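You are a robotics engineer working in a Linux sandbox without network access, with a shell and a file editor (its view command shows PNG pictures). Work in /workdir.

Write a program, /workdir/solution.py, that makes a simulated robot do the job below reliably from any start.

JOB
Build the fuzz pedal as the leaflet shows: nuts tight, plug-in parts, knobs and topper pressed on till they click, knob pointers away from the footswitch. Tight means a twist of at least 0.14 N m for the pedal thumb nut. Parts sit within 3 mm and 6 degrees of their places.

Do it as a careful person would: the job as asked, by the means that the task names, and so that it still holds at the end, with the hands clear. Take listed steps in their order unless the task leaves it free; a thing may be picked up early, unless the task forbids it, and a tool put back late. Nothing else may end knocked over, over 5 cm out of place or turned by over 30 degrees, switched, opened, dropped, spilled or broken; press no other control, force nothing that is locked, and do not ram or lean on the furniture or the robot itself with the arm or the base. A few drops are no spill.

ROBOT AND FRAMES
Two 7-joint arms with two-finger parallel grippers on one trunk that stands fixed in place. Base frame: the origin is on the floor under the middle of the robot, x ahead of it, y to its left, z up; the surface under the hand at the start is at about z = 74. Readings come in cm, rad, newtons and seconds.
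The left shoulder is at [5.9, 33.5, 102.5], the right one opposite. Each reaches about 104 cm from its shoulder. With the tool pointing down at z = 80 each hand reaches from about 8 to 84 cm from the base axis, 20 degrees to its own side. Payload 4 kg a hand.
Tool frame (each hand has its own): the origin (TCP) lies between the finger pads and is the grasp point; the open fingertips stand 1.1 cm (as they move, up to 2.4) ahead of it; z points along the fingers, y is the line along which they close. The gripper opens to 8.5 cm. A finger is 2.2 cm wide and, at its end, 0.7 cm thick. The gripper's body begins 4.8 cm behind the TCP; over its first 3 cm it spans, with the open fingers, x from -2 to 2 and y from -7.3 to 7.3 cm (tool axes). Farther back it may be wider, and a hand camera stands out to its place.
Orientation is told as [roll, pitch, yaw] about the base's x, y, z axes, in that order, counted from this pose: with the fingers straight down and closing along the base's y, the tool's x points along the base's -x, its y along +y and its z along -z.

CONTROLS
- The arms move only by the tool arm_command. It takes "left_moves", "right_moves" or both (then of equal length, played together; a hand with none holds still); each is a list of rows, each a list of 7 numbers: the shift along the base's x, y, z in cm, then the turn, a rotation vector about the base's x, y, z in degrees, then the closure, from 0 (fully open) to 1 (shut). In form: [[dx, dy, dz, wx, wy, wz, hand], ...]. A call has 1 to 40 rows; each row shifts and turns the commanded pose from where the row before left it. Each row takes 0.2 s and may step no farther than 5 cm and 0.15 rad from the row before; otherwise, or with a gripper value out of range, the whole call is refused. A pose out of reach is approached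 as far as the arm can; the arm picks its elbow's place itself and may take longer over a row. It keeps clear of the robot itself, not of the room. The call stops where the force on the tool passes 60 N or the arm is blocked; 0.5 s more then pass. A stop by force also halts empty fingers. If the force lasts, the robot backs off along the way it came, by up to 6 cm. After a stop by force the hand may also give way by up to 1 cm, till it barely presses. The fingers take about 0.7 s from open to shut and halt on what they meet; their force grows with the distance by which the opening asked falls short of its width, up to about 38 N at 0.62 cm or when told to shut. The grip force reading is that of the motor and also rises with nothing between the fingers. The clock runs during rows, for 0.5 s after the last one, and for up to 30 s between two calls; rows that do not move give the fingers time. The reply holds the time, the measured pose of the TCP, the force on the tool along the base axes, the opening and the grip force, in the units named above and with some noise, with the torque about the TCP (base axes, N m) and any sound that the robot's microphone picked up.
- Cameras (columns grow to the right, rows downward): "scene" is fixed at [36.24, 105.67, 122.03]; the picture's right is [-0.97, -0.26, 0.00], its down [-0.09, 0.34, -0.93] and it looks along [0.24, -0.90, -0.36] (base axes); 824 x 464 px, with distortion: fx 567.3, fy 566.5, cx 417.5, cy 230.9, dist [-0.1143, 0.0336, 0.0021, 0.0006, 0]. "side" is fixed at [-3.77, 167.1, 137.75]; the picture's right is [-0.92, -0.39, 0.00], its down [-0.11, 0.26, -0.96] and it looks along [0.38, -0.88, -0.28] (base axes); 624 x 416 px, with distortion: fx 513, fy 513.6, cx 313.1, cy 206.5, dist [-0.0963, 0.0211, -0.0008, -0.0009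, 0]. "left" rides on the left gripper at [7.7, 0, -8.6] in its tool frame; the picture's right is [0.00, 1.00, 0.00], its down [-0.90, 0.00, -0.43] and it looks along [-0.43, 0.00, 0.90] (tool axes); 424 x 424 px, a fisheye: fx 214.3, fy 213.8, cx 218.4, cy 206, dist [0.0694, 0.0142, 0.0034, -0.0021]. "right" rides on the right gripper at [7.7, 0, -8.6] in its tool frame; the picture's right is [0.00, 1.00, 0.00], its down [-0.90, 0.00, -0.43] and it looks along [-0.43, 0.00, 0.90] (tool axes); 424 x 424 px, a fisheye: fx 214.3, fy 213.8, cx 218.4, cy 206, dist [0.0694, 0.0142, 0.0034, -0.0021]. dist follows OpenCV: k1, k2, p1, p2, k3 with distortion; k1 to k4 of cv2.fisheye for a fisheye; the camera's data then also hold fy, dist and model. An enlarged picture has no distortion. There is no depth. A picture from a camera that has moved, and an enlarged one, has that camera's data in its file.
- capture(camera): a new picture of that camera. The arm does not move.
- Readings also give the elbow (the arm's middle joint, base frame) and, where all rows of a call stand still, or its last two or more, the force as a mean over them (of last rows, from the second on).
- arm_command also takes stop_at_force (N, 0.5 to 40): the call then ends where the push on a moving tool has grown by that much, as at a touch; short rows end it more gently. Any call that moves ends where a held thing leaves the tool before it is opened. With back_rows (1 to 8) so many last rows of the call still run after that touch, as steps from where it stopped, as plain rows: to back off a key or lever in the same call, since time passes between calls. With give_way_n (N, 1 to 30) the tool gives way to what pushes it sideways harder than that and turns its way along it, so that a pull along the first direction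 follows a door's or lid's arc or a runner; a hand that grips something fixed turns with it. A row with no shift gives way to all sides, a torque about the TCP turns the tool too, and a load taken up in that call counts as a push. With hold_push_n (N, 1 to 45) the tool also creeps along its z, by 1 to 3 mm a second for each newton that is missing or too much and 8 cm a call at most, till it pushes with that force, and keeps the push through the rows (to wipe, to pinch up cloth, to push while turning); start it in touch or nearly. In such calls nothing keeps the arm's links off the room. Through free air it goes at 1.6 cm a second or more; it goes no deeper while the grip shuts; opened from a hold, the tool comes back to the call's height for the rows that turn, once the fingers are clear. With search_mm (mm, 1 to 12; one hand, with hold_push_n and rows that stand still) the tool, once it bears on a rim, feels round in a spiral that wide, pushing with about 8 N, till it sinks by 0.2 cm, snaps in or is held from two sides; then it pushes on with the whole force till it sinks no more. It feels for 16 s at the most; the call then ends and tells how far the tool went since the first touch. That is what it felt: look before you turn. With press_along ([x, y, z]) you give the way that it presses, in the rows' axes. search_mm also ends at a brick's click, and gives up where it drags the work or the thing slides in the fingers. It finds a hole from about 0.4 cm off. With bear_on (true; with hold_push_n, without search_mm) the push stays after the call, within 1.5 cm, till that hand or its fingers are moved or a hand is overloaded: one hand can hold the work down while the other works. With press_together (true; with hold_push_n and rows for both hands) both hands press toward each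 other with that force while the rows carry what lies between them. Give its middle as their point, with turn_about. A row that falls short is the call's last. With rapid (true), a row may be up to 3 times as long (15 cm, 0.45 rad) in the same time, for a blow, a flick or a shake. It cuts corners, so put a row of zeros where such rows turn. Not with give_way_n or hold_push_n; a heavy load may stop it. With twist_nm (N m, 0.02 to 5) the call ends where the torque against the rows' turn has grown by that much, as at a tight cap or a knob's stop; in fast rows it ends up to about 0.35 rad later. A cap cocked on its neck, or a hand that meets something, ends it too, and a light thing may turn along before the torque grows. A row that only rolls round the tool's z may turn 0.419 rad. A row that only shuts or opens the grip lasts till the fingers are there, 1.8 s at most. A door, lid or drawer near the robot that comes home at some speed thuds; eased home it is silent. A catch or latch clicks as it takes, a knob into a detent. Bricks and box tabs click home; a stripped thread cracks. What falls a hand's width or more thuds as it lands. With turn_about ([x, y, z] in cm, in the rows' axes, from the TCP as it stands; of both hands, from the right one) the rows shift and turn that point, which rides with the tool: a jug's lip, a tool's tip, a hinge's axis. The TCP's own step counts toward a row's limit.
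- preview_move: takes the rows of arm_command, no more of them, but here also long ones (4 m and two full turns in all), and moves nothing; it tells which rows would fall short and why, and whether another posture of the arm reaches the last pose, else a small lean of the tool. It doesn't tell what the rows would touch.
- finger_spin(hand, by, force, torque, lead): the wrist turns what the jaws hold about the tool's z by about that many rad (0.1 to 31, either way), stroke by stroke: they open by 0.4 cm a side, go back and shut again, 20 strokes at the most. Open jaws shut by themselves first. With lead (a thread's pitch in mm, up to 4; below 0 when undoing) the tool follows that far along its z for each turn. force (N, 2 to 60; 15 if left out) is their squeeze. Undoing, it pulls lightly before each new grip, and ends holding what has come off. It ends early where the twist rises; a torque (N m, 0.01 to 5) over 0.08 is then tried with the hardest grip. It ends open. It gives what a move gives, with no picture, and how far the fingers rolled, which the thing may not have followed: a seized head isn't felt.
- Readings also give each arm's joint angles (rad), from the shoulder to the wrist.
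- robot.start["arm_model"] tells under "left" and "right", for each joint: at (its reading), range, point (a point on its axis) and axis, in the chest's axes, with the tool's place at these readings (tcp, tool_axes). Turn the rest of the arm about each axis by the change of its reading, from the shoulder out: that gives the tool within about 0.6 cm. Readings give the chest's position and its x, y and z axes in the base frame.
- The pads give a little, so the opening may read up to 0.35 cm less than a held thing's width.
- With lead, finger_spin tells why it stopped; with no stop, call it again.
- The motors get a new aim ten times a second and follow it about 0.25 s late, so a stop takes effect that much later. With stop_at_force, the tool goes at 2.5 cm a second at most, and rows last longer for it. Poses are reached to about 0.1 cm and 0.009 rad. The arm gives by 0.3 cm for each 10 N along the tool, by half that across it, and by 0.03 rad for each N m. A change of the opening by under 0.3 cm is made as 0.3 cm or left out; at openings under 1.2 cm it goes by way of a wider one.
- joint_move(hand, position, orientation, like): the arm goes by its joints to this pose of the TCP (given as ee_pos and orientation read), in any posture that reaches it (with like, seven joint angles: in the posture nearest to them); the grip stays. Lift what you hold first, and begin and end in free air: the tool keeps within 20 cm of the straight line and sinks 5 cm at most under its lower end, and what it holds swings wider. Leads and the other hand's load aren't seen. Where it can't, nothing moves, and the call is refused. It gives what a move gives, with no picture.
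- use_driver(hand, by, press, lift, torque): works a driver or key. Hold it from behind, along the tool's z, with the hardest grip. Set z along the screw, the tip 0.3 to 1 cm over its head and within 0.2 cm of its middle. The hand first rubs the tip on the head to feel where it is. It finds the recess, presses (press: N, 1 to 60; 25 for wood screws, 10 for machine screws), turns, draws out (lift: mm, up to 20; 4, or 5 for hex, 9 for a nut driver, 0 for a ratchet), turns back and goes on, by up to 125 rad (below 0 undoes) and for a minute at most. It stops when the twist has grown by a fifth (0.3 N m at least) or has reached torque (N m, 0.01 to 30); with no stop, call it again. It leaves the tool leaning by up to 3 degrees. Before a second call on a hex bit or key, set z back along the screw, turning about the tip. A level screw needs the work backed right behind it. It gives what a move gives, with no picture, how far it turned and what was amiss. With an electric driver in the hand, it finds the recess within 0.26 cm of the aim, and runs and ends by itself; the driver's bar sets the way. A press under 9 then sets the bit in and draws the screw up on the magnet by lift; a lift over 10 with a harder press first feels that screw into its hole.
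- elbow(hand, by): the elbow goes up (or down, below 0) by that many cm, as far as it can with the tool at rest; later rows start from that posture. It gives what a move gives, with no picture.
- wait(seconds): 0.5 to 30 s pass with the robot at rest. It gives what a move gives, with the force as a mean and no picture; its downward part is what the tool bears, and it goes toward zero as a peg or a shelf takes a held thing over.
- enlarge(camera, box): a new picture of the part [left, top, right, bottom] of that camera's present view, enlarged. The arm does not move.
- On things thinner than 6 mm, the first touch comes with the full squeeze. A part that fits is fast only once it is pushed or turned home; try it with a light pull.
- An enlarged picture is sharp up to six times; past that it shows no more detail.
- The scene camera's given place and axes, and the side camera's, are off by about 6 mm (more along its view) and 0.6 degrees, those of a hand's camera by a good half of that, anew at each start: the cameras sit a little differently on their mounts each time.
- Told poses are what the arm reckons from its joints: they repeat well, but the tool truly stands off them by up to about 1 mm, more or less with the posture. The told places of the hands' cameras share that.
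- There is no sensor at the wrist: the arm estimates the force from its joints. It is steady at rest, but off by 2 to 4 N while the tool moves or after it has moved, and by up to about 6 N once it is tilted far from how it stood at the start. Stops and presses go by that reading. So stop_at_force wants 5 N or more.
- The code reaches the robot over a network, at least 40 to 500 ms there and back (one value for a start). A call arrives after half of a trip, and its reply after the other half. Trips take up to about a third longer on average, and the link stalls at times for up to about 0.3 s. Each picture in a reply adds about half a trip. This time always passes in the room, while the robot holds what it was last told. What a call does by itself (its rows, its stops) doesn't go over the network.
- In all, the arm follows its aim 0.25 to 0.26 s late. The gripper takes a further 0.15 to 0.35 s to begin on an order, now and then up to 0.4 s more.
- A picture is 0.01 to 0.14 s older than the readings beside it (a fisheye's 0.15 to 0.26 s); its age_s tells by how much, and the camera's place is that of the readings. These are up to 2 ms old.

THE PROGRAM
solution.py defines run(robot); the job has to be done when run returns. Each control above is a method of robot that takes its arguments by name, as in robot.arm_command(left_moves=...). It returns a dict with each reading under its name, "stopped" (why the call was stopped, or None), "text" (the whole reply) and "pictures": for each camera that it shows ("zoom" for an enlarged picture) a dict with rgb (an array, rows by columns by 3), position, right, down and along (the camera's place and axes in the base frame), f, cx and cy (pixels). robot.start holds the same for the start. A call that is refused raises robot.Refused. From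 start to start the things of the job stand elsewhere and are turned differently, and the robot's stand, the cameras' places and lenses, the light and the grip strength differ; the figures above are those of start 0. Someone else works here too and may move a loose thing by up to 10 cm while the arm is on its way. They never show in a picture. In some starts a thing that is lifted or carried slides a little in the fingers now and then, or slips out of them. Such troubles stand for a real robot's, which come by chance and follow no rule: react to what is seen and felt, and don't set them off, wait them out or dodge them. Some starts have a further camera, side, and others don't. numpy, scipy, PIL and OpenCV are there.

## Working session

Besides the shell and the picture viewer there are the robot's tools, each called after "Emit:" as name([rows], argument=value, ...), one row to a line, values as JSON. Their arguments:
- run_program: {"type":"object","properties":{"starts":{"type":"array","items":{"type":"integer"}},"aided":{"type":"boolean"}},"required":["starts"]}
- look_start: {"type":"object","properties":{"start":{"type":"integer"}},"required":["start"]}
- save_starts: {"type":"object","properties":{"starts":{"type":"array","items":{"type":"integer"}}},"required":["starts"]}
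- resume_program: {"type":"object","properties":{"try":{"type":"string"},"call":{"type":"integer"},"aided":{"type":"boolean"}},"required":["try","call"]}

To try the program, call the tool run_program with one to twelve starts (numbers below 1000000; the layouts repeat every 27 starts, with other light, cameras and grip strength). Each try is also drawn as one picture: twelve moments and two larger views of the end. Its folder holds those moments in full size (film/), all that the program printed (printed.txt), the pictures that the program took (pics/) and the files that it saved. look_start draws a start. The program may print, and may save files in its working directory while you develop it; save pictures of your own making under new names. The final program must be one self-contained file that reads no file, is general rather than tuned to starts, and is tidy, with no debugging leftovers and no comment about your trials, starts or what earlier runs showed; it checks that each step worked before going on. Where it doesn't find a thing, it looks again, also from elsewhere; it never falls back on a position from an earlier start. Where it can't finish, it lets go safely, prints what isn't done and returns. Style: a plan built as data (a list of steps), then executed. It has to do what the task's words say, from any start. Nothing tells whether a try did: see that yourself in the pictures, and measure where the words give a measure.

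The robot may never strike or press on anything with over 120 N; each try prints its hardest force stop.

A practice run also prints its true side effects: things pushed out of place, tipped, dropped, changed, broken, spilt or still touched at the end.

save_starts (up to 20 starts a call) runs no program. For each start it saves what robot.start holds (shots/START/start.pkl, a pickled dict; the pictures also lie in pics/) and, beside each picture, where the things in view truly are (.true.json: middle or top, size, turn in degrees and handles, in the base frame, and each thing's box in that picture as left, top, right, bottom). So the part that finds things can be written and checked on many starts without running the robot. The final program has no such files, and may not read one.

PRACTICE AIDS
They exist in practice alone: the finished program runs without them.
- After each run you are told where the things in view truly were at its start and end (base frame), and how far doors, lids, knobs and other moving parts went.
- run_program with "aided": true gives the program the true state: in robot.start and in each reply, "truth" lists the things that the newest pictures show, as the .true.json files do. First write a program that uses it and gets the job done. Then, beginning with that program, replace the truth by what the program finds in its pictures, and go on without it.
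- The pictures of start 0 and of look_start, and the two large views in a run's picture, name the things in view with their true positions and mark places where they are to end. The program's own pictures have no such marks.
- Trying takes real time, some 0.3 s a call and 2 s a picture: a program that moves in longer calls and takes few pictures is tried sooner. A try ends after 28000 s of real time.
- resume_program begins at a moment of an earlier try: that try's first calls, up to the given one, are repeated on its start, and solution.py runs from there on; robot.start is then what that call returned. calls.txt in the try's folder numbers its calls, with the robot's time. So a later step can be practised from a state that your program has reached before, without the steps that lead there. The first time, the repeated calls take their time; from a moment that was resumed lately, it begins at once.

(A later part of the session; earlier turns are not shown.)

```bash
cd /workdir && cat src/p30_hands.py src/p00_head.py
```

```text
# ---------------------------------------------------------------------------- arms and cameras

TOOL_DOWN = np.diag([-1.0, 1.0, -1.0])
MOUNT = pose([7.69, 0, -8.59], np.stack([Y, unit([-0.9027, 0, -0.4303]), unit([-0.4303, 0, 0.9027])], 1))
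UPPER_ARM, FOREARM, WRIST_TO_TCP = 42.1, 31.4, 31.0
FULL_STRETCH = 72.6
CARRY_LEVEL = 88.0


class Trouble(Exception):
    """A step did not go as it should."""


class OutOfReach(Trouble):
    """An arm cannot get where it would have to be."""


class Rig:
    """The robot and its latest readings."""

    def __init__(self, robot):
        self.robot, self.readings, self.sounds = robot, dict(robot.start), ""
        self.hands = [Hand(self, "left"), Hand(self, "right")]

    def call(self, control, **arguments):
        try:
            reply = getattr(self.robot, control)(**arguments)
        except self.robot.Refused as refusal:
            raise Trouble(f"{control} was refused: {refusal}") from None
        self.readings.update(reply)
        self.sounds += reply["text"].partition("heard:")[2].partition("\n")[0]
        return reply

    def heard(self, *sounds):
        return any(sound in self.sounds for sound in sounds)


class Hand:
    def __init__(self, rig, name):
        self.rig, self.name = rig, name
        self.side = 1 if name == "left" else -1
        self.shoulder = np.add(rig.readings["arm_model"][name]["point"][1], rig.readings["chest position"])
        self.lens = rig.readings["pictures"][name]
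        self.mount, self.aim, self.closure, self.load = MOUNT, self.pose, 0.0, None
        self.home = pose(self.shoulder + [40, 12 * self.side, -2], tool_axes(0, 10 * DEG))

    def reading(self, what):
        return np.array(self.rig.readings[f"{self.name}_{what}"], float)

    @property
    def pose(self):
        return pose(self.reading("ee_pos"), Rotation.from_euler("xyz", self.reading("orientation")).as_matrix() @ TOOL_DOWN)

    @property
    def opening(self):
        return float(self.reading("opening"))

    @property
    def burdened(self):
        return self.load is not None and self.load.kind in PLATES

    # The arm, taken with its elbow up.

    def forearm(self, position, pointing):
        """The forearm's axes (up, across, along) and the distance from shoulder to wrist."""
        span = position - WRIST_TO_TCP * pointing - self.shoulder
        stretch, out = np.linalg.norm(span), unit(span)
        dip = np.arccos(np.clip((FOREARM ** 2 + stretch ** 2 - UPPER_ARM ** 2) / (2 * FOREARM * stretch), -1, 1))
        up = unit(Z - out[2] * out)
        along, up = np.cos(dip) * out - np.sin(dip) * up, np.sin(dip) * out + np.cos(dip) * up
        return np.stack([up, np.cross(along, up), along], 1), stretch

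    def untwisted(self, position, pointing):
        axes = self.forearm(position, pointing)[0]
        return rot(turn_between(axes[:, 2], pointing)) @ axes

    def twist(self, T):
        """The tool's roll against the forearm: 0 with the camera on top."""
        return yaw_of(self.untwisted(T[:3, 3], T[:3, 2]).T @ T[:3, 0])

    def strain(self, T):
        """How near a pose is to the ends of the arm's range: 0 when easy, infinite when beyond."""
        axes, stretch = self.forearm(T[:3, 3], T[:3, 2])
        up, across, along = T[:3, 2] @ axes
        bend, twist = np.arccos(np.clip(along, -1, 1)), self.twist(T)
        last_joint = twist + np.arctan(across / (-up + 1e-9)) * min(1, bend / 0.5)
        excess = np.array([(stretch - 69) / (FULL_STRETCH - 69), (38 - stretch) / 8, (bend - 1.7) / 0.25,
                           (max(abs(twist), abs(last_joint)) - 2.0) / 0.75])
        if excess.max() > 1:
            return np.inf
        return float((np.maximum(excess, 0) ** 2).sum() + max(0, 1 - bend / 0.3) * 0.5)

    def sweep(self, start, end, twist):
        """Poses from start to end, one a row, that never roll the wrist past its stop."""
        swing, target = turn_between(start[:3, 2], end[:3, 2]), self.twist(end)

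        def between(s):
            position = start[:3, 3] + s * (end[:3, 3] - start[:3, 3])
            axes = self.untwisted(position, rot(s * swing) @ start[:3, 2])
            return pose(position, axes @ rot((twist + s * (target - twist)) * Z))

        count = max(1, int(np.ceil(max(gap(start, end) / 4.5, np.linalg.norm(swing) / 0.14))))
        while True:
            poses = [start] + [between((k + 1) / count) for k in range(count)]
            worst = max(swivel(a, b) for a, b in zip(poses, poses[1:])) / 0.145
            if worst <= 1:
                return poses[1:]
            count = max(count + 1, int(count * worst))

    def present_twist(self):
        joints = self.reading("joint angles")
        felt = joints[4] + self.side * joints[6] if self.side > 0 else -joints[4] - joints[6]
        twist = self.twist(self.aim)
        return twist + 2 * np.pi * round((felt - twist) / (2 * np.pi))

    def overhead(self, T):
        """The pose at carrying height above T, drawn in toward the shoulder if the arm is too short."""
        T = shifted(T, max(0.0, CARRY_LEVEL + 2 * self.burdened - T[2, 3]) * Z)
        while self.forearm(T[:3, 3], T[:3, 2])[1] > FULL_STRETCH:
            T = shifted(T, 0.3 * unit(flat(self.shoulder + WRIST_TO_TCP * T[:3, 2] - T[:3, 3])))
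        return T

    # Commands.

    def follow(self, poses, rest=0, **options):
        """Sends the tool through the poses and tells why it was stopped, if it was."""
        poses = list(poses) + [poses[-1] if poses else self.aim] * rest
        for first in range(0, len(poses), 40):
            rows, start = [], self.aim
            for before, T in zip([start] + poses[first:], poses[first:first + 40]):
                turn = rotvec(T[:3, :3] @ before[:3, :3].T) / DEG
                rows.append([*map(float, T[:3, 3] - before[:3, 3]), *map(float, turn), self.closure])
            reply = self.rig.call("arm_command", **{f"{self.name}_moves": rows}, **options)
            self.aim, stopped = T, reply["stopped"]
            if stopped and "row's line" in stopped or not stopped and "hold_push_n" in options:
                way = unit(options.get("press_along", T[:3, 3] - start[:3, 3]))
                self.aim = shifted(T, way * (way @ (self.pose[:3, 3] - T[:3, 3])))
            elif stopped:
                self.aim = self.pose
            still = rest > 1 and not options and first + 40 >= len(poses)
            if gap(self.aim, self.pose) > (0.35 if still else 1.5) or swivel(self.aim, self.pose) > (0.025 if still else 0.1):
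                self.aim = self.pose
            if stopped:
                return stopped
        return None

    def slide(self, T, step=2.5, rest=0, **options):
        """Goes straight to a pose nearby."""
        return self.follow(straight(self.aim, T, step), rest, **options)

    def travel(self, T, rest=3):
        """Goes up to carrying height, across and down to a pose, with the other hand out of the way."""
        for other in self.rig.hands:
            if other is not self and gap(other.aim, other.home) > 1:
                other.go_over(other.home)
        self.go_over(T, rest)

    def go_over(self, T, rest=0):
        start, end = self.overhead(self.aim), self.overhead(T)
        poses = straight(start, end, 2.5) if self.burdened else self.sweep(start, end, self.present_twist())
        if gap(self.aim, start) > 0.1:
            poses = straight(self.aim, start, 3.5) + [start] + poses
        if gap(end, T) > 0.1:
            poses = poses + [end] + straight(end, T, 3)
        stopped = self.follow(poses, rest)
        if stopped:
            raise Trouble(f"the {self.name} hand was stopped on its way: {stopped}")

    def viewpoint(self, target, eye):
        """A tool pose that has the camera at eye, or as near it as the arm gets, and shows the target."""
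        azimuth = yaw_of(eye - self.shoulder)
        for back in np.arange(0, 40, 1.5):
            place = eye - back * heading(azimuth)
            for tilt in np.array([15, 20, 25, 30, 35, 40]) * DEG:
                axes = tool_axes(azimuth, tilt)
                T = pose(place - axes @ self.mount[:3, 3], axes)
                if self.strain(T) < 0.7 and angle(target - place, T[:3, 2]) < 46 * DEG:
                    return T
        raise OutOfReach(f"the {self.name} hand cannot look at {np.round(target, 1)}")

    def set_opening(self, width, now=True):
        self.closure = float(np.clip(1 - width / FULL_OPENING, 0, 1))
        if now:
            self.follow([self.aim])

    def calibrate(self):
        """Finds how the camera really sits on its mount from where it sees the finger pads."""
        toward = unit(MOUNT[:3, 3])
        for shift in (0 * X, -12 * X, 10 * X - 12 * self.side * Y):
            self.go_over(shifted(self.home, shift))
            views = []
            for width in (1.8, FULL_OPENING):
                self.set_opening(width)
                self.follow([], 2)
                tip, half = tip_of(self.opening), self.opening / 2 + 1
                view = self.look(at(self.pose, list(itertools.product((-1.1, 1.1), (-half, half), (tip, tip - 3.8)))), 0.5)
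                view.camera, view.screens = MOUNT, []
                views.append(view)
            pads = [pad_marks(view.opening) for view in views]
            depths = [pose(d * toward) for d in np.arange(-1.4, 1.4, 0.08)]
            start = scan(views, pads, depths, lattice(1.1, 0, 0.04) @ rot(turn_between(Z, toward)).T, 0.05)[0][1]
            fits = [fit(views, pads, shifted(start, d * Z), 0.12, (0.5, 0.5, 0.5, 0.012, 0.012, 0.012), np.eye(4))
                    for d in np.arange(-0.6, 0.61, 0.15)]
            result = max(fits, key=lambda each: each.score)
            if result.score > 0.7:
                self.mount = inv(result.pose) @ MOUNT
                return
        raise Trouble(f"the {self.name} camera does not show the finger pads clearly")

    def look(self, points, margin=0.0):
        """An enlarged picture of the given places."""
        tool = self.pose
        camera = tool @ self.mount
        p = at(inv(camera), np.atleast_2d(points))
        p = np.concatenate([p + margin * d for d in (X, -X, Y, -Y)])
        off_axis = np.maximum(np.hypot(p[:, 0], p[:, 1]), 1e-6)
        theta = np.arctan2(off_axis, p[:, 2])
        bent = theta * np.polyval([*self.lens["dist"][::-1], 1], theta ** 2)
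        uv = p[:, :2] * (self.lens["f"] * bent / off_axis)[:, None] + [self.lens["cx"], self.lens["cy"]]
        size = len(self.lens["rgb"])
        half = np.clip(np.ptp(uv, axis=0).max() / 2, size / 12, size / 2.6)
        middle = np.clip((uv.min(0) + uv.max(0)) / 2, half, size - half)
        box = [round(float(v)) for v in (*(middle - half), *(middle + half))]
        picture = self.rig.call("enlarge", camera=self.name, box=box)["pictures"]["zoom"]
        return View(picture, camera, tool, self.opening)


def straight(start, end, step):
    shift, turn = end[:3, 3] - start[:3, 3], rotvec(end[:3, :3] @ start[:3, :3].T)
    count = max(1, int(np.ceil(max(np.linalg.norm(shift) / step, np.linalg.norm(turn) / 0.1))))
    return [pose(start[:3, 3] + s * shift, rot(s * turn) @ start[:3, :3]) for s in np.arange(1, count + 1) / count]


def tool_axes(azimuth, tilt):
    """The tool leaning by tilt, its fingers pointing along azimuth, the camera on top."""
    return rot((azimuth + np.pi) * Z) @ rot(tilt * Y) @ TOOL_DOWN
"""Builds the fuzz pedal of the leaflet with two arms and their hand cameras.

Lengths are in cm and angles in rad. A pose is a 4 x 4 matrix. A part's own z points up as it
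sits in the pedal; the pedal's own x points from the footswitch to the knobs.
"""
import itertools
from contextlib import suppress
from dataclasses import dataclass
from functools import cache, cached_property

import cv2
import numpy as np
from scipy import ndimage
from scipy.spatial.transform import Rotation

X, Y, Z = np.eye(3)
DEG = np.pi / 180


# ---------------------------------------------------------------------------- poses

def unit(v):
    v = np.asarray(v, float)
    return v / np.maximum(np.linalg.norm(v, axis=-1, keepdims=True), 1e-9)


def rot(vector):
    return cv2.Rodrigues(np.asarray(vector, float))[0]


def rotvec(matrix):
    return Rotation.from_matrix(matrix[:3, :3]).as_rotvec()


def pose(position=(0, 0, 0), axes=None):
    out = np.eye(4)
    out[:3, 3] = position
    if axes is not None:
        out[:3, :3] = axes
    return out


def inv(T):
    return pose(-T[:3, :3].T @ T[:3, 3], T[:3, :3].T)


def at(T, points):
    return np.asarray(points, float) @ T[:3, :3].T + T[:3, 3]


def shifted(T, shift):
    return pose(T[:3, 3] + shift, T[:3, :3])


def turned(T, vector, about):
    R = rot(vector)
    return pose(about + R @ (T[:3, 3] - about), R @ T[:3, :3])


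def angle(a, b):
    return float(np.arccos(np.clip(unit(a) @ unit(b), -1, 1)))


def turn_between(a, b):
    """The shortest turn that takes direction a to direction b, as a rotation vector."""
    axis = np.cross(a, b)
    if np.linalg.norm(axis) < 1e-8:
        axis = np.cross(a, X if abs(unit(a)[0]) < 0.9 else Y)
    return unit(axis) * angle(a, b)


def heading(yaw):
    return np.array([np.cos(yaw), np.sin(yaw), 0.0])


def yaw_of(v):
    return float(np.arctan2(v[1], v[0]))


def wrap(a):
    return (a + np.pi) % (2 * np.pi) - np.pi


def flat(v):
    return np.array([v[0], v[1], 0.0])


def level(T):
    return pose(T[:3, 3], rot(turn_between(T[:3, 2], Z)) @ T[:3, :3])


def gap(a, b):
    return float(np.linalg.norm(a[:3, 3] - b[:3, 3]))


def swivel(a, b):
    return float(np.linalg.norm(rotvec(inv(a) @ b)))
```

```bash
cd /workdir && cat src/p15_models.py src/p22_recognise.py src/p24_survey.py
```

```text
# ---------------------------------------------------------------------------- the gripper

PAD_HALF = 1.1
FULL_OPENING = 8.53


def tip_of(opening):
    """How far the fingertips stand ahead of the TCP; they swing on links 5.75 cm long."""
    return float(np.sqrt(5.75 ** 2 - (opening / 2 - 0.57) ** 2) - 3.3)


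def gripper_boxes(opening):
    tip, inner = tip_of(opening), opening / 2
    boxes = [Box((-2, 2), (-4.2, 4.2), (-4.8, -10)), Box((-3.8, 3.8), (-3.8, 3.8), (-9.8, -20)),
             Box((-5.6, -3), (-1.7, 1.7), (-8, -12.2)), Box((6, 8.8), (-1.4, 1.4), (-8.4, -12)),
             Box((3, 9.8), (-1.4, 1.4), (-9.6, -13)), Box((0, 7.7), (-4.6, 4.6), (-13.8, -17)),
             Box((-4.8, 4.8), (-4.8, 4.8), (-20, -36))]
    for s in (-1, 1):
        boxes += [Box((-PAD_HALF, PAD_HALF), (s * inner, s * (inner + 0.68)), (tip, tip - 3.8)),
                  Box((-0.85, 0.85), (s * (inner + 0.6), s * (inner + 1.35)), (tip - 0.65, tip - 3.8)),
                  Box((-1.4, 1.4), (s * (inner + 0.1), s * (inner + 2.2)), (tip - 3.7, tip - 5)),
                  Box((-1.7, 1.7), (s * (inner + 0.1), s * (inner + 3.5)), (tip - 4.4, tip - 6.5)),
                  Box((-2, 2), (s * min(inner + 0.05, 1.5), s * (6.4 + opening / 8)), (tip - 6, -10))]
    return boxes


def gripper_shape(opening):
    shape = Shape()
    shape.solid = gripper_boxes(opening)[7:] + gripper_boxes(opening)[:1]
    return shape


def pad_marks(opening):
    """The lines of the two finger pads that the hand's camera sees."""
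    tip, marks = tip_of(opening), []
    for s in (-1, 1):
        y = s * opening / 2
        marks += [Stroke((x, y + s * d, tip - 3.6), (x, y + s * d, tip - 0.7)) for x, d in ((1.1, 0.149), (1.1, 0.657), (-1.1, 0))]
        marks += [Stroke((1.1, y + s * 0.25, tip - 3.747), (1.1, y + s * 0.6, tip - 3.747)),
                  Stroke((1, y + s * 0.05, tip - 0.194), (1, y + s * 0.55, tip - 0.194))]
    return Shape(marks=marks, step=0.015)


# ---------------------------------------------------------------------------- the parts

POSTS = [(7, 5), (7, -5), (-7, 5), (-7, -5)]
POTS = [(3.6, 3.4), (3.6, 0), (3.6, -3.4)]
SOCKETS = [(0.6, 4.2), (0.6, -4.2)]
MODULE_SOCKET, CRADLE, FOOTSWITCH = (0.6, 0), (-2.6, 0), (-5.8, 0)
BOARD_TOP, FACE_TOP, POST_TOP = 1.36, 4.2, 5.3
UNDERSIDE = [(2, 0)]


@dataclass(eq=False)
class Kind:
    """A sort of part. same lists the half turns that leave it as it was; round ones also spin freely."""
    name: str
    shape: Shape
    colours: tuple
    same: tuple = ()
    round: bool = False

    @cached_property
    def hull(self):
        """Points all over the part, its pins or legs included."""
        return np.concatenate([self.shape.skin] + PRONGS.get(self, []))


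def spacer_shape():
    return Shape([Cone(0.7, -0.6, 0.6)], [Ring(0.3, 0.6), Ring(0.3, -0.6, side=-1)])


def nut_shape():
    return Shape([Cone(1.035, -0.3, 0.6), Cone(0.645, -0.6, -0.3, rims=(True, False))],
                 [Ring(0.28, 0.6), Ring(0.28, -0.6, side=-1)])


def transistor_shape():
    legs = [Stroke((*xy, -0.68), (*xy, -1.08)) for xy in 0.2 * circle(0.2, 1)[0][::2, :2]]
    return Shape([Cone(0.45, -0.49, 0.575, rims=(False, True)), Cone(0.51, -0.6, -0.49, sides=False)],
                 hints=legs, step=0.06)


def module_shape():
    pins = [Stroke((0, y + side, -0.7), (0, y + side, -1.12)) for y in np.linspace(-0.7, 0.7, 6) for side in (-0.06, 0.06)]
    return Shape([Box((-0.59, 0.59), (-1.09, 1.09), (-0.64, 0.64))], hints=pins, step=0.08)


def battery_shape():
    band = []
    for y, s in itertools.product((-0.65, 0.65), (-1, 1)):
        band += [Stroke((-1.2, y, s * 0.85), (1.2, y, s * 0.85), s * Z), Stroke((s * 1.3, y, -0.75), (s * 1.3, y, 0.75), s * X)]
    return Shape([Box((-1.265, 1.265), (-2.37, 2.37), (-0.815, 0.815))], band)


def knob_shape():
    return Shape([Cone(1.08, -0.9, 0.88, top=0.97)], [Ring(0.33, -0.9, side=-1)])


def base_shape():
    posts = [Cone(0.24, 0.3, 5.15, xy, rims=(False, False)) for xy in POSTS]
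    return Shape([Box((-8.5, 8.5), (-6.5, 6.5), (-0.3, 0), UNDERSIDE)] + posts,
                 bulk=[Cone(0.2, 5.1, POST_TOP, xy) for xy in POSTS], step=0.12)


def board_shape():
    (m, _), (c, _), (f, _), z = MODULE_SOCKET, CRADLE, FOOTSWITCH, BOARD_TOP
    solids = [Box((-8.1, 8.1), (-6.1, 6.1), (z - 0.16, z), UNDERSIDE), Box((f - 0.9, f + 0.9), (-0.9, 0.9), (z, z + 1.8)),
              Box((m - 0.6, m + 0.6), (-1.1, 1.1), (z, z + 0.6), UNDERSIDE),
              Cone(0.5, z + 3.4, z + 4.4, FOOTSWITCH, rims=(False, False))]
    solids += [Cone(0.6, z, z + 0.6, xy, rims=(False, True), sides=False) for xy in SOCKETS]
    solids += [Cone(0.85, z, z + 1.3, xy, rims=(False, True), sides=False) for xy in POTS]
    solids += [Cone(0.3, z + 3.1, z + 4.15, xy, rims=(False, False)) for xy in POTS]
    marks = [Ring(0.3, z, xy) for xy in POSTS] + [Ring(0.3, z + 0.6, xy) for xy in SOCKETS]
    bulk = [Cone(0.35, z + 1.3, z + 3.1, xy) for xy in POTS] + [Cone(0.6, z + 1.8, z + 3.4, FOOTSWITCH)]
    for s in (-1, 1):
        bulk += [Box((c - 1.6, c + 1.6), (s * 2.5, s * 2.7), (z, z + 0.6))]
        bulk += [Box((c + t * 1.4, c + t * 1.6), (s * 0.8, s * 2.7), (z, z + 0.6)) for t in (-1, 1)]
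    return Shape(solids, marks, bulk, step=0.12)


def frame_shape():
    walls, marks = [], []
    for s in (-1, 1):
        walls += [Box((-8.5, 8.5), (s * 6.25, s * 6.5), (0, 4)), Box((s * 8.25, s * 8.5), (-6.5, 6.5), (0, 4)),
                  Box((-1.8, 1.8), (s * 6.5, s * 6.75), (1.3, 2.7))]
        for x, y, z, inward in ((8.5, 6.5, 4, 0), (8.25, 6.25, 4, 0), (8.5, 6.5, 0, -1), (8.25, 6.25, 0, 1)):
            marks += [Stroke((-x, s * y, z), (x, s * y, z), -s * inward * Y if inward else Z),
                      Stroke((s * x, -y, z), (s * x, y, z), -s * inward * X if inward else Z)]
    return Shape(marks=marks, bulk=walls, step=0.12)


def face_shape():
    z = FACE_TOP
    holes = [Ring(0.3, z, xy) for xy in POSTS] + [Ring(0.45, z, xy) for xy in POTS] + [Ring(0.7, z, FOOTSWITCH)]
    handle = [Box((0.15, 0.85), (-3.8, 3.8), (z + 1.7, z + 2.4))] + [Cone(0.35, z, z + 1.7, (0.5, y)) for y in (-3.5, 3.5)]
    return Shape([Box((-8.5, 8.5), (-6.5, 6.5), (z - 0.2, z), UNDERSIDE)], holes, handle, step=0.12)


SPACER = Kind("spacer", spacer_shape(), ("pale",), (X,), True)
NUT = Kind("thumb nut", nut_shape(), ("gold",), (), True)
TRANSISTOR = Kind("transistor", transistor_shape(), (), (), True)
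MODULE = Kind("module", module_shape(), ("red",), (Z,))
BATTERY = Kind("battery", battery_shape(), ("gold", "dark"), (X, Y, Z))
TOPPER = Kind("topper", Shape([Cone(1.25, -0.6, 0.6, top=1.12)], [Ring(0.54, -0.6, side=-1)]), (), (), True)
BLACK_KNOB, TEAL_KNOB, RED_KNOB = (Kind(f"{name} knob", knob_shape(), (colour,), (), True)
                                   for name, colour in (("black", "dark"), ("teal", "teal"), ("red", "red")))
BASE = Kind("base", base_shape(), ("dark",), (Z,))
BOARD = Kind("circuit board", board_shape(), ("green",))
FRAME = Kind("wall frame", frame_shape(), ("orange",), (Z,))
FACE = Kind("face plate", face_shape(), ("pale",))
HOLDER = Kind("holder", Shape([Box((-1.5, 1.5), (-6.3, 6.3), (0, 0.8), UNDERSIDE)], step=0.12), ("dark",), (Z,))
RESTS = Kind("rests", Shape(bulk=[Box((-8.6, 8.6), (-4.2, 4.2), (0, 0.95))]), ())
MAT = Kind("mat", Shape(bulk=[Box((-16, 16), (-38, 38), (-1.1, 0))]), ("blue",))
KNOBS = [BLACK_KNOB, TEAL_KNOB, RED_KNOB]
SMALL_KINDS = [SPACER, NUT, *KNOBS, TOPPER, TRANSISTOR, MODULE, BATTERY]

# The big parts: half their length and width, and the height of their origin over the mat as they lie ready.
PLATES = {BASE: ((8.5, 6.5), 1.08), BOARD: ((8.1, 6.1), 1.07 - BOARD_TOP), FRAME: ((8.5, 6.5), 0.0),
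          FACE: ((8.5, 6.5), 1.2 - FACE_TOP), HOLDER: ((1.5, 6.3), 0.0)}
SLABS = {BASE: 0.0, BOARD: BOARD_TOP, FACE: FACE_TOP}

# Pins and legs, as corner points.
PRONGS = {TRANSISTOR: [Cone(0.27, -1.1, -0.6).skin(0.3)], MODULE: [Box((-0.2, 0.2), (-0.78, 0.78), (-1.15, -0.64)).skin(0.3)]}


# ---------------------------------------------------------------------------- telling what a thing is

def colour_masks(rgb):
    hsv = cv2.cvtColor(np.atleast_3d(rgb).astype(np.float32).reshape(len(rgb), -1, 3) / 255, cv2.COLOR_RGB2HSV)
    hue, rich, bright = np.moveaxis(hsv.reshape(rgb.shape), -1, 0)

    def hues(low, high):
        return (hue - low) % 360 < high - low

    return {"red": hues(-25, 12) & (rich > 0.42), "orange": hues(0, 27) & (rich > 0.48),
            "gold": hues(25, 75) & ((rich > 0.6) | (bright > 0.93) & (hue > 44)),
            "wood": hues(20, 50) & (rich > 0.27) & (rich < 0.68), "green": hues(95, 160) & (rich > 0.25),
            "teal": hues(155, 194) & (rich > 0.3), "blue": hues(194, 230) & (rich > 0.27),
            "pale": (rich < 0.27) & (bright > 0.45), "dark": (bright < 0.2) | (rich < 0.27) & (bright < 0.5)}


def colour_share(views, kind, T):
    """How much of a part's outline is filled with its own colours."""
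    if not kind.colours:
        return 1.0
    shares = []
    for view in views:
        points = at(T, 0.8 * kind.shape.skin)
        points = points[view.shows(points)]
        if len(points):
            masks = colour_masks(view.sample(view.pixels(points), view.rgb))
            shares.append(np.any([masks[c] for c in kind.colours], 0).mean())
    return float(np.mean(shares)) if shares else 0.0


def attitudes(kind):
    """Ways to be turned, some 18 degrees apart, leaving out those that look the same."""
    found = []
    for tilt in np.arange(0, 91 if kind.same and kind.round else 181, 18) * DEG:
        yaws = np.linspace(0, 2 * np.pi, max(1, round(22 * np.sin(tilt))), endpoint=False)
        rolls = [0] if kind.round else np.arange(0, 180, 18) * DEG
        if tilt < 91 * DEG or len(kind.same) < 2:
            found += [rot(yaw * Z) @ rot(tilt * Y) @ rot(roll * Z) for yaw in yaws for roll in rolls]
    return found


def pointer_of(views, T):
    """The turn of a knob's white pointer about the knob's axis, or None if it is not seen."""
    yaws = np.arange(0, 360, 1.5) * DEG
    spokes = at(T, np.linspace(0.3, 0.85, 8)[:, None] * np.array([heading(yaw) for yaw in yaws])[:, None] + 0.9 * Z)
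    views = [view for view in views if unit(view.eye - T[:3, 3]) @ T[:3, 2] > 0.2 and view.shows(spokes.reshape(-1, 3)).mean() > 0.8]
    if not views:
        return None
    pale = np.mean([np.quantile(view.sample(view.pixels(spokes)).min(2), 0.3, axis=1) for view in views], 0)
    ridge = ndimage.gaussian_filter1d(pale - ndimage.median_filter(pale, 41, mode="wrap"), 2.5, mode="wrap")
    if ridge.max() < 12:
        return None
    yaw, along, across = yaws[ridge.argmax()], np.linspace(0.2, 0.84, 17), np.linspace(-0.2, 0.2, 41)
    strip = at(T, along[:, None, None] * heading(yaw) + across[:, None] * heading(yaw + np.pi / 2) + 0.9 * Z)
    slopes = []
    for view in views:
        pale = view.sample(view.pixels(strip)).min(2)
        low, high = np.quantile(pale, [0.25, 0.85], axis=1, keepdims=True)
        white = np.clip(2.5 * (pale - low) / (high - low + 1e-6) - 1, 1e-6, 1)
        middles = white @ across / white.sum(1)
        slopes += list((middles[9:] - middles[:-9]) / (along[9] - along[0]))
    return float(wrap(yaw + np.clip(np.median(slopes), -0.15, 0.15)))


def hint_share(views, kind, T):
    """How well pins, legs or a pointer show where the pose has them; a half where nothing tells."""
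    if kind in KNOBS:
        return 0.5 if pointer_of(views, T) is None else 1.0
    hints = Shape(bulk=kind.shape.solid, hints=kind.shape.hints, step=0.03)
    if sum(len(view.outline(hints, T, rough=True)[0]) for view in views) < 20:
        return 0.5
    return scan(views, hints, [T], np.zeros((1, 3)), 0.1)[0][0]


def settle(views, kind, T, reach=0.2):
    """Fits a small part from a rough pose; the score also counts its hints and colours."""
    slack = (1, 1, 1, 0.5, 0.5, 0.5)
    result = fit(views, kind.shape, fit(views, kind.shape, T, reach, slack).pose, 0.08, slack)
    rough = scan(views, kind.shape, [result.pose], np.zeros((1, 3)), 0.07)[0][0]
    result.score = (result.score + rough) / 2 * (0.85 + 0.3 * hint_share(views, kind, result.pose))
    result.score *= min(1, 0.4 + 1.5 * colour_share(views, kind, result.pose))
    return result


def best_fit(views, kind, place):
    """The best fit of one kind of small part near a place, however it is turned."""
    size = kind.shape.radius
    step = max(0.13, 0.085 * size)
    found = scan(views, kind.shape, [pose(place, axes) for axes in attitudes(kind)], lattice(0.6 + 0.5 * size, 1.0, step), 1.25 * step)
    best = max((settle(views, kind, T, 1.5 * step) for _, T in found[:4]), key=lambda result: result.score)
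    if best.score > 0.4 and len(kind.same) < 2:
        rivals = [best.pose @ pose(axes=rot(quarters * np.pi / 2 * Y)) for quarters in ((2,) if kind.round else (1, 2, 3))]
        best = max([best] + [settle(views, kind, T, 0.15) for T in rivals], key=lambda result: result.score)
    if 0.4 < best.score < 0.72:
        nearby = [best.pose @ pose(axes=rot(turn)) for turn in lattice(11, 0 if kind.round else 11, 5) * DEG]
        found = scan(views, kind.shape, nearby, lattice(0.3, 0.5, 0.06), 0.07)
        best = max([best] + [settle(views, kind, T, 0.08) for _, T in found[:3]], key=lambda result: result.score)
    return best


def recognise(views, place, kinds):
    """The kinds that the small part near a place could be, with their fits, the likeliest first."""
    around = place + lattice(1.2, 0, 0.15)
    seen = colour_masks(np.concatenate([view.sample(view.pixels(around), view.rgb) for view in views]))
    fits = []
    for kind in kinds:
        if not kind.colours or seen[kind.colours[0]].mean() > 0.06:
            fits.append((kind, best_fit(views, kind, place)))
            if fits[-1][1].score > 0.72:
                break
    return sorted(fits, key=lambda entry: -entry[1].score)


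# ---------------------------------------------------------------------------- the bench seen from above

CELL = 0.1
CORNER, EXTENT = np.array([35.0, -75.0]), (800, 1500)
MAT_HALF, MAT_MARGIN, MAT_THICKNESS = (16, 38), 0.4, 1.1


def cells(points):
    """The row and column of the bench's maps under each point."""
    index = np.round((np.asarray(points)[..., :2] - CORNER) / CELL).astype(int)
    return index[..., 0].clip(0, EXTENT[0] - 1), index[..., 1].clip(0, EXTENT[1] - 1)


def paint(chart, points, value):
    """Fills the hull of the points on a map of the bench."""
    corners = np.round((points[:, 1::-1] - CORNER[::-1]) / CELL * 16).astype(np.int32)
    return cv2.fillConvexPoly(chart, cv2.convexHull(corners), value, cv2.LINE_8, 4)


def disc(radius):
    return cv2.getStructuringElement(cv2.MORPH_ELLIPSE, (2 * round(radius / CELL) + 1,) * 2)


class Tile:
    """One survey picture laid flat on the bench, with the places in it that stand out."""

    def __init__(self, view, middle, level):
        self.view, self.middle, self.level = view, np.array([*middle, level]), level
        rows, columns = cells([self.middle - 18, self.middle + 18])
        self.window = np.s_[rows[0]:rows[1], columns[0]:columns[1]]
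        self.points = np.dstack([*(np.mgrid[self.window] * CELL + CORNER[:, None, None]),
                                 np.full(np.mgrid[self.window][0].shape, level)])
        uv = view.pixels(self.points)
        self.seen = view.shows(self.points.reshape(-1, 3), 1).reshape(uv.shape[:2])
        self.rgb = cv2.GaussianBlur(view.sample(uv, view.rgb), (0, 0), 1)
        self.image = view.sample(uv)

    @cached_property
    def contrast(self):
        """How far each place differs from the strips of bench both along and across it, from 0 to 1."""
        small = cv2.resize(self.image, None, fx=1 / 3, fy=1 / 3, interpolation=cv2.INTER_AREA)
        backs = [cv2.resize(ndimage.median_filter(small, size), self.image.shape[1::-1]) for size in ((35, 1, 1), (1, 35, 1))]
        return np.minimum(np.min([np.linalg.norm(self.image - back, axis=2) for back in backs], 0) / 35, 1)

    def spots(self, things):
        """Small patches that stand out and have sharp edges all round, leaving out known things."""
        free = (self.seen & ~self.cover(things, 0.3)).astype(np.float32)
        gx, gy = (cv2.Sobel(self.image, cv2.CV_32F, *order, scale=1 / 8) for order in ((1, 0), (0, 1)))
        weight = free / ((gx ** 2 + gy ** 2).sum(2) + 8 ** 2)
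        xx, xy, yy = (cv2.GaussianBlur((a * b).sum(2) * weight, (0, 0), 0.6 / CELL) for a, b in ((gx, gx), (gx, gy), (gy, gy)))
        all_round = (xx + yy) / 2 - np.hypot((xx - yy) / 2, xy)
        strength = np.sqrt(cv2.GaussianBlur(self.contrast * free, (0, 0), 0.45 / CELL)) * np.minimum(all_round / 0.16, 1)
        peaks = (strength >= cv2.dilate(strength, disc(0.9))) & (strength > 0.12)
        return [(float(strength[tuple(index)]), self.points[tuple(index)]) for index in np.argwhere(peaks)]

    def cover(self, things, margin):
        """Where the things hide the bench in this picture."""
        chart, eye = np.zeros(EXTENT, np.uint8), self.view.eye
        for thing in things:
            for corners in thing.kind.shape.corners:
                rays = at(thing.pose, corners) - eye
                paint(chart, eye + rays * (self.level - eye[2]) / rays[:, 2:], 1)
        return cv2.dilate(chart[self.window], disc(margin)) > 0


def mosaic(tiles):
    """A map of the bench in colour, each place from the tile nearest to it, and which tile that is."""
    rgb, source, nearest = np.zeros((*EXTENT, 3), np.uint8), np.full(EXTENT, -1, np.int8), np.full(EXTENT, 99, np.float32)
    for number, tile in enumerate(tiles):
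        distance = np.linalg.norm(tile.points - tile.middle, axis=2)
        better = tile.seen & (distance <= nearest[tile.window])
        rgb[tile.window][better], nearest[tile.window][better] = tile.rgb[better], distance[better]
        source[tile.window][better] = number
    return rgb, source


def best_patch(mask, half, yaws, hollow=False):
    """The place and turn at which a rectangle best covers a mask and no more, and how well."""
    coarse = 4
    mask = cv2.resize(mask.astype(np.float32), None, fx=1 / coarse, fy=1 / coarse, interpolation=cv2.INTER_AREA)
    steps = np.arange(-int(np.hypot(*half) / CELL / coarse) - 5, int(np.hypot(*half) / CELL / coarse) + 6) * CELL * coarse
    grid, best = np.stack(np.meshgrid(steps, steps, indexing="ij"), -1), (-1, None)
    for yaw in yaws:
        outside = (abs(grid @ rot(yaw * Z)[:2, :2]) - half).max(-1)
        inner, outer = (abs(outside + 0.2) < 0.8, abs(outside - 2) < 0.7) if hollow else (outside < 0, abs(outside - 0.8) < 0.6)
        score = cv2.filter2D(mask, -1, (inner / inner.sum() - outer / outer.sum()).astype(np.float32),
                             borderType=cv2.BORDER_CONSTANT)
        if score.max() > best[0]:
            place = CORNER + (np.add(np.unravel_index(score.argmax(), score.shape), 0.375)) * coarse * CELL
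            best = (float(score.max()), pose([*place, 0], rot(yaw * Z)))
    return best


def find_plate(views, kind, T):
    """Fits one of the big parts, which lies level somewhere near T, perhaps the other way round."""
    views = [v for v in views if len(v.outline(kind.shape, T)[0]) > 20]
    fits = [Fit(T, 0.0, 0)]
    for flip in [] if not views else [0] if kind.same else [0, np.pi]:
        poses = [pose(T[:3, 3], rot((flip + yaw) * Z) @ T[:3, :3]) for yaw in np.linspace(-6, 6, 11) * DEG]
        start = scan(views, kind.shape, poses, lattice(1.2, 0, 0.1), 0.22)[0][1]
        slack = (1, 1, 0.3, 0.01, 0.01, 0.2)
        fits.append(fit(views, kind.shape, fit(views, kind.shape, start, 0.4, slack).pose, 0.12, slack))
    return max(fits, key=lambda result: result.score)


def find_tipped_plate(views, kind, T, middle):
    """Fits one of the big parts, turned much as in T, that may lie tipped and at any height near middle."""
    yaws = np.add.outer([0] if kind.same else [0, 180], [-8, -4, 0, 4, 8]).ravel() * DEG
    turns = [rot(lean * DEG) @ rot(yaw * Z) @ T[:3, :3] for lean in lattice(27, 0, 9) for yaw in yaws]
    found = scan(views, kind.shape, [pose(middle - R @ (SLABS.get(kind, 2) * Z), R) for R in turns], lattice(2.8, 3.5, 0.35), 0.45)
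    slack = (2, 2, 2, 0.5, 0.5, 0.5)
    fits = [refit(views, kind.shape, fit(views, kind.shape, start, 0.9, slack).pose, (0.25, 0.5), slack) for _, start in found[:8]]
    return max(fits, key=lambda result: result.score)


def find_mat(tiles, masks, level):
    half = np.subtract(MAT_HALF, MAT_MARGIN)
    _, T = best_patch(masks["blue"], half, np.arange(-20, 21, 2) * DEG)
    corners = [(*(half * s), 0) for s in ((1, 1), (1, -1), (-1, -1), (-1, 1))]
    border = Shape(marks=[Stroke(a, b) for a, b in zip(corners, np.roll(corners, 1, 0))], step=0.5)
    T, views = shifted(T, level * Z), [tile.view for tile in tiles]
    start = scan(views, border, [turned(T, a * DEG * Z, T[:3, 3]) for a in np.arange(-1.5, 1.6, 0.25)], lattice(1.2, 0, 0.1), 0.15)
    return fit(views, border, start[0][1], 0.2, (1, 1, 0.05, 0.001, 0.001, 0.1))
```

```bash
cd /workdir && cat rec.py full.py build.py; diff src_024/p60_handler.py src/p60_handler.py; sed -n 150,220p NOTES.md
```

```text
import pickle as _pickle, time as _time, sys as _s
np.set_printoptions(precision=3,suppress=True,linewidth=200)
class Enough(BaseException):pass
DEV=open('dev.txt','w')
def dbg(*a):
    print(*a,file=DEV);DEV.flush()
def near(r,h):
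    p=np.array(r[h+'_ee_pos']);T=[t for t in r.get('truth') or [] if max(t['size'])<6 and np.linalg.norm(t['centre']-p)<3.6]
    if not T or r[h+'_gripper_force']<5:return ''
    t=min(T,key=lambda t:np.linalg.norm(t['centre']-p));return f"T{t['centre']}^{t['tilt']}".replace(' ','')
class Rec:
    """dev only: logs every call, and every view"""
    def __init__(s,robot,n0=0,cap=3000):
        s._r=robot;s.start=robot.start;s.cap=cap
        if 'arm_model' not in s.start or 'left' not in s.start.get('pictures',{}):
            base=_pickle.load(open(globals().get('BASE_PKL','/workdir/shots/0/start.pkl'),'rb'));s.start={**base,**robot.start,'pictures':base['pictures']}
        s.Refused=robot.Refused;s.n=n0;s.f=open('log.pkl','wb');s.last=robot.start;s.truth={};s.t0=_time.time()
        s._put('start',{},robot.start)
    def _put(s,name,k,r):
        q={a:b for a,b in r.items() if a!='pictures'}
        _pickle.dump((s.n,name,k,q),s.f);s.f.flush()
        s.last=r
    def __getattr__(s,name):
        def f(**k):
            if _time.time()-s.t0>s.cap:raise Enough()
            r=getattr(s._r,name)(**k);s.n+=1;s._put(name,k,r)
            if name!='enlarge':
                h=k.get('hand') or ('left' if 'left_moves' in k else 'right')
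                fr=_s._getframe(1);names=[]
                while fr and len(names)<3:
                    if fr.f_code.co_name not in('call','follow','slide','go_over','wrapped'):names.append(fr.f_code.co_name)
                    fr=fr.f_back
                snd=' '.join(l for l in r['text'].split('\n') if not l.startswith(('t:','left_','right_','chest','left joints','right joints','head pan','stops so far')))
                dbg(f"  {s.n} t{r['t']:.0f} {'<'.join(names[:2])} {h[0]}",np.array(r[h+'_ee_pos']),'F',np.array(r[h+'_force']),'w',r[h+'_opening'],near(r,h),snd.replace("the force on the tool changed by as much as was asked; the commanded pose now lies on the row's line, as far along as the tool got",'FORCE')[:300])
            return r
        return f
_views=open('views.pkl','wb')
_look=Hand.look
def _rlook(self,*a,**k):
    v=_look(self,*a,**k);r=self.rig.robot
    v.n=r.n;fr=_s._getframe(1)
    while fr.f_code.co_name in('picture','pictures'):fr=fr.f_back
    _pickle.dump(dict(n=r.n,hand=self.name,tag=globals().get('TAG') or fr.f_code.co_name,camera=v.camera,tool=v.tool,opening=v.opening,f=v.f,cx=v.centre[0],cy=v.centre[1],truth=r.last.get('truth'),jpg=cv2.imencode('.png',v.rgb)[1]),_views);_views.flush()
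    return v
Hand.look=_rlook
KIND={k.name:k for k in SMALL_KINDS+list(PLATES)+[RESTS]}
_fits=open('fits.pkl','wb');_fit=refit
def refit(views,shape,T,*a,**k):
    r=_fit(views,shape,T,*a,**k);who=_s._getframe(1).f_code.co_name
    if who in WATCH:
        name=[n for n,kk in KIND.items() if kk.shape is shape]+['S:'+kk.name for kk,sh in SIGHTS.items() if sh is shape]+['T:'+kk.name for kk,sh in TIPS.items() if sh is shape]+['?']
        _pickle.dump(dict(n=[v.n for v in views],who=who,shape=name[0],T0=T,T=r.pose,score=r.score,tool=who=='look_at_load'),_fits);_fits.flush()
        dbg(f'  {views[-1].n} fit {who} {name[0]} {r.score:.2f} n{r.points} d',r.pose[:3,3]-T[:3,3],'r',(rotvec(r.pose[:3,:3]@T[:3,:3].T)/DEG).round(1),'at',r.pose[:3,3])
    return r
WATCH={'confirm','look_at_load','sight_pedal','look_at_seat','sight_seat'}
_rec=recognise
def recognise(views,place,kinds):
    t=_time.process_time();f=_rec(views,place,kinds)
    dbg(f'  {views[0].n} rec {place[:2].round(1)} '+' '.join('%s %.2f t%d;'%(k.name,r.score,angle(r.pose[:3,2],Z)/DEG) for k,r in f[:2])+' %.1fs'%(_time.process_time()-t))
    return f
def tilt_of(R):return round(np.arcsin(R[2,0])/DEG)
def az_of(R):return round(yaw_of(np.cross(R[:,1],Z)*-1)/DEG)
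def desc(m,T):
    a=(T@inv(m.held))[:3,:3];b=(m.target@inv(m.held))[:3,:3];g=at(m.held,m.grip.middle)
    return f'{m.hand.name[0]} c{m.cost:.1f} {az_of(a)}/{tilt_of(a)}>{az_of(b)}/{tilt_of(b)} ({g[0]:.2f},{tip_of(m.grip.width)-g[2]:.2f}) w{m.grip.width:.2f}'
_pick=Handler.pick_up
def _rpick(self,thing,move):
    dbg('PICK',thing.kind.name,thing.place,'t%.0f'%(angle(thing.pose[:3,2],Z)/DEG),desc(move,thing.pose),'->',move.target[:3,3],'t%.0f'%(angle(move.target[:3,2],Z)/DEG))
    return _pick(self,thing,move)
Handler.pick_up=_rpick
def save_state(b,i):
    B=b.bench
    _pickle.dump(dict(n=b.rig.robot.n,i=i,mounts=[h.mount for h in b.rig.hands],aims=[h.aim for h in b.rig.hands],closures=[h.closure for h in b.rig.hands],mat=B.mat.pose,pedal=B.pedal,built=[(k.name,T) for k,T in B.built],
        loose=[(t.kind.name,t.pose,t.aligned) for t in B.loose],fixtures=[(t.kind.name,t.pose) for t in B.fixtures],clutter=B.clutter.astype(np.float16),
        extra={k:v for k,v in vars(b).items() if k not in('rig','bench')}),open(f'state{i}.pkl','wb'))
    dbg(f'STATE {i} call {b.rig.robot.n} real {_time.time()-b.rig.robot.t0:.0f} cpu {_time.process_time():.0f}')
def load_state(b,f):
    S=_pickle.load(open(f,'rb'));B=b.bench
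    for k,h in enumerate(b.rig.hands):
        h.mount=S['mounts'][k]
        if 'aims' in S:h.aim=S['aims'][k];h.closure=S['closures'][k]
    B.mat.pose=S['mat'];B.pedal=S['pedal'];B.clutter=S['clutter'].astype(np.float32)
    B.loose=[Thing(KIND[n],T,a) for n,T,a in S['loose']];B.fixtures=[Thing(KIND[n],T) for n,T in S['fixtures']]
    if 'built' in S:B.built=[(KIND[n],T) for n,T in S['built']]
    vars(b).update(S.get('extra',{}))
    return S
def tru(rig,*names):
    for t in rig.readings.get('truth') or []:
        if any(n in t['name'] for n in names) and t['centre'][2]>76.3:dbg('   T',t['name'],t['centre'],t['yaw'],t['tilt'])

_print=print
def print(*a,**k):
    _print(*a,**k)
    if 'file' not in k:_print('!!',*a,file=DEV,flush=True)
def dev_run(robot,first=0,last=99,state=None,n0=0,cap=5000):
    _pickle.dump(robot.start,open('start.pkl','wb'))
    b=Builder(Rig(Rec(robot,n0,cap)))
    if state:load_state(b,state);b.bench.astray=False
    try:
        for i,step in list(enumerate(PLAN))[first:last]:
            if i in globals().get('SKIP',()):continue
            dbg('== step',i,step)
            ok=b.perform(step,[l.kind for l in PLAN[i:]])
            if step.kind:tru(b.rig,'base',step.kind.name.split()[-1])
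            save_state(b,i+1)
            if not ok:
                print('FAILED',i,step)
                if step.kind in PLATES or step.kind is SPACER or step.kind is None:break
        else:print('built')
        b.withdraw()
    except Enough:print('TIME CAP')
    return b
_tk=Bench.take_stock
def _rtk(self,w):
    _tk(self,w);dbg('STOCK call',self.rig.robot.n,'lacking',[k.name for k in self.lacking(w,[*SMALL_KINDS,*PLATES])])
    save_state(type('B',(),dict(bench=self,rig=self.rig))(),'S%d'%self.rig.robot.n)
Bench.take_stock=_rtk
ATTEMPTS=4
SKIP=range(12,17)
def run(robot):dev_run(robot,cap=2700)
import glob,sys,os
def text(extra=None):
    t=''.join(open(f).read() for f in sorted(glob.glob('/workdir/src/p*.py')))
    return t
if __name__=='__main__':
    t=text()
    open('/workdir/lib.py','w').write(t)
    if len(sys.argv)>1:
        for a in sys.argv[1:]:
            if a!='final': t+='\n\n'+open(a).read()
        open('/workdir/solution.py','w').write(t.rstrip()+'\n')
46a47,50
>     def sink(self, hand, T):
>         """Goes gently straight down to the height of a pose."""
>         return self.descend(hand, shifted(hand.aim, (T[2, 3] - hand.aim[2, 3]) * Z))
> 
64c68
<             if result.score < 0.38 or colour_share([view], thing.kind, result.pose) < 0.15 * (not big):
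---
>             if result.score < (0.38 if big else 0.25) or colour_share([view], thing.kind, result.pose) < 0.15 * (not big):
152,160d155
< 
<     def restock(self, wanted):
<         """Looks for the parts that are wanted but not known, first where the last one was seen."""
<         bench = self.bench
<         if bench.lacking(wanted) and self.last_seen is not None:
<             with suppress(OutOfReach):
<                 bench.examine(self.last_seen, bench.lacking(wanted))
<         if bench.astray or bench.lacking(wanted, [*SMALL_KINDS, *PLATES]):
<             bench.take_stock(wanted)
```

```bash
cd /workdir && ls runs | tail -22; cat pr.py; python3 pr.py 024_start2 2>&1 | cut -c1-200 | head -90
```

```text
019_start1
020_start1
021_start1
022_start1
022_start2
022_start3
022_start4
023_start0
023_start1
023_start3
023_start4
023_start5
024_start10
024_start11
024_start12
024_start13
024_start2
024_start4
024_start6
024_start7
024_start8
024_start9
import sys,re
for d in sys.argv[1:]:
    print('####',d);cur=''
    for l in open(f'runs/{d}/dev.txt'):
        if l.startswith(('== ','!!')) and 'press' in l:
            if cur:print(cur);cur=''
            print(l.strip()[:100])
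        m=re.match(r'\s+(\d+) t\d+ (\w+)<(press|push_with_fingertips) (\w) \[(.*?)\] F \[(.*?)\] w (\S+) (T\S+)?(.*)',l)
        if m and m[2] in('descend','push_home','wiggle'):
            p=list(map(float,m[5].split()));F=list(map(float,m[6].split()))
            if m[2]=='descend':
                if cur:print(cur)
                cur=f'  {m[1]} {m[3][:7]} {m[8]}';z0=p[2]
            cur+=f" {'W' if m[2]=='wiggle' else ''}{(z0-p[2])*100:.0f}@{F[2]:.0f}"+('*' if 'heard' in l else '')
            last=m[8]
            if 'heard' in l:cur+=f' {m[8]}'
    if cur:print(cur)
#### 024_start2
== step 6 press the module
  287 press T[73.1,-2.6,79.0]^0 0@1 6@8 28@10 52@16* T[73.1,-2.6,78.6]^1
== step 7 press the transistor
  329 press T[73.1,1.6,79.0]^2 0@2 13@7 42@11* T[73.1,1.6,78.5]^1
== step 8 press the transistor
  353 press T[73.1,-7.0,79.0]^1 0@5 2@9 3@12 5@16 W2@7 3@9 5@12 7@16 W3@6 4@9 5@12 7@16 W3@6 4@9 6@12 8@15 W6@6 8@9 9@13 11@16
!! Trying to press the transistor: the transistor does not find its way in.
  418 press T[73.2,-6.7,79.0]^2 0@2 12@8 28@11 48@15* T[73.2,-6.7,78.5]^1
== step 17 press the topper
  506 press None 0@3 53@7 54@12 54@16 56@20 88@21 170@27* None
== step 18 press the black knob
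  572 press None 0@0 4@7 5@12 6@15 W3@6 4@9 5@12 6@15 W2@6 3@9 4@12 5@15 W3@6 3@9 4@12 5@16 W3@6 4@8 5@11 6@16
!! Trying to press the black knob: the black knob does not find its way in.
  621 press None 0@-1 82@8 83@12 84@16 85@20 87@24 110@26 120@32* None
== step 19 press the teal knob
  651 press None 0@6 1@9 3@12 4@16 W0@6 1@9
```

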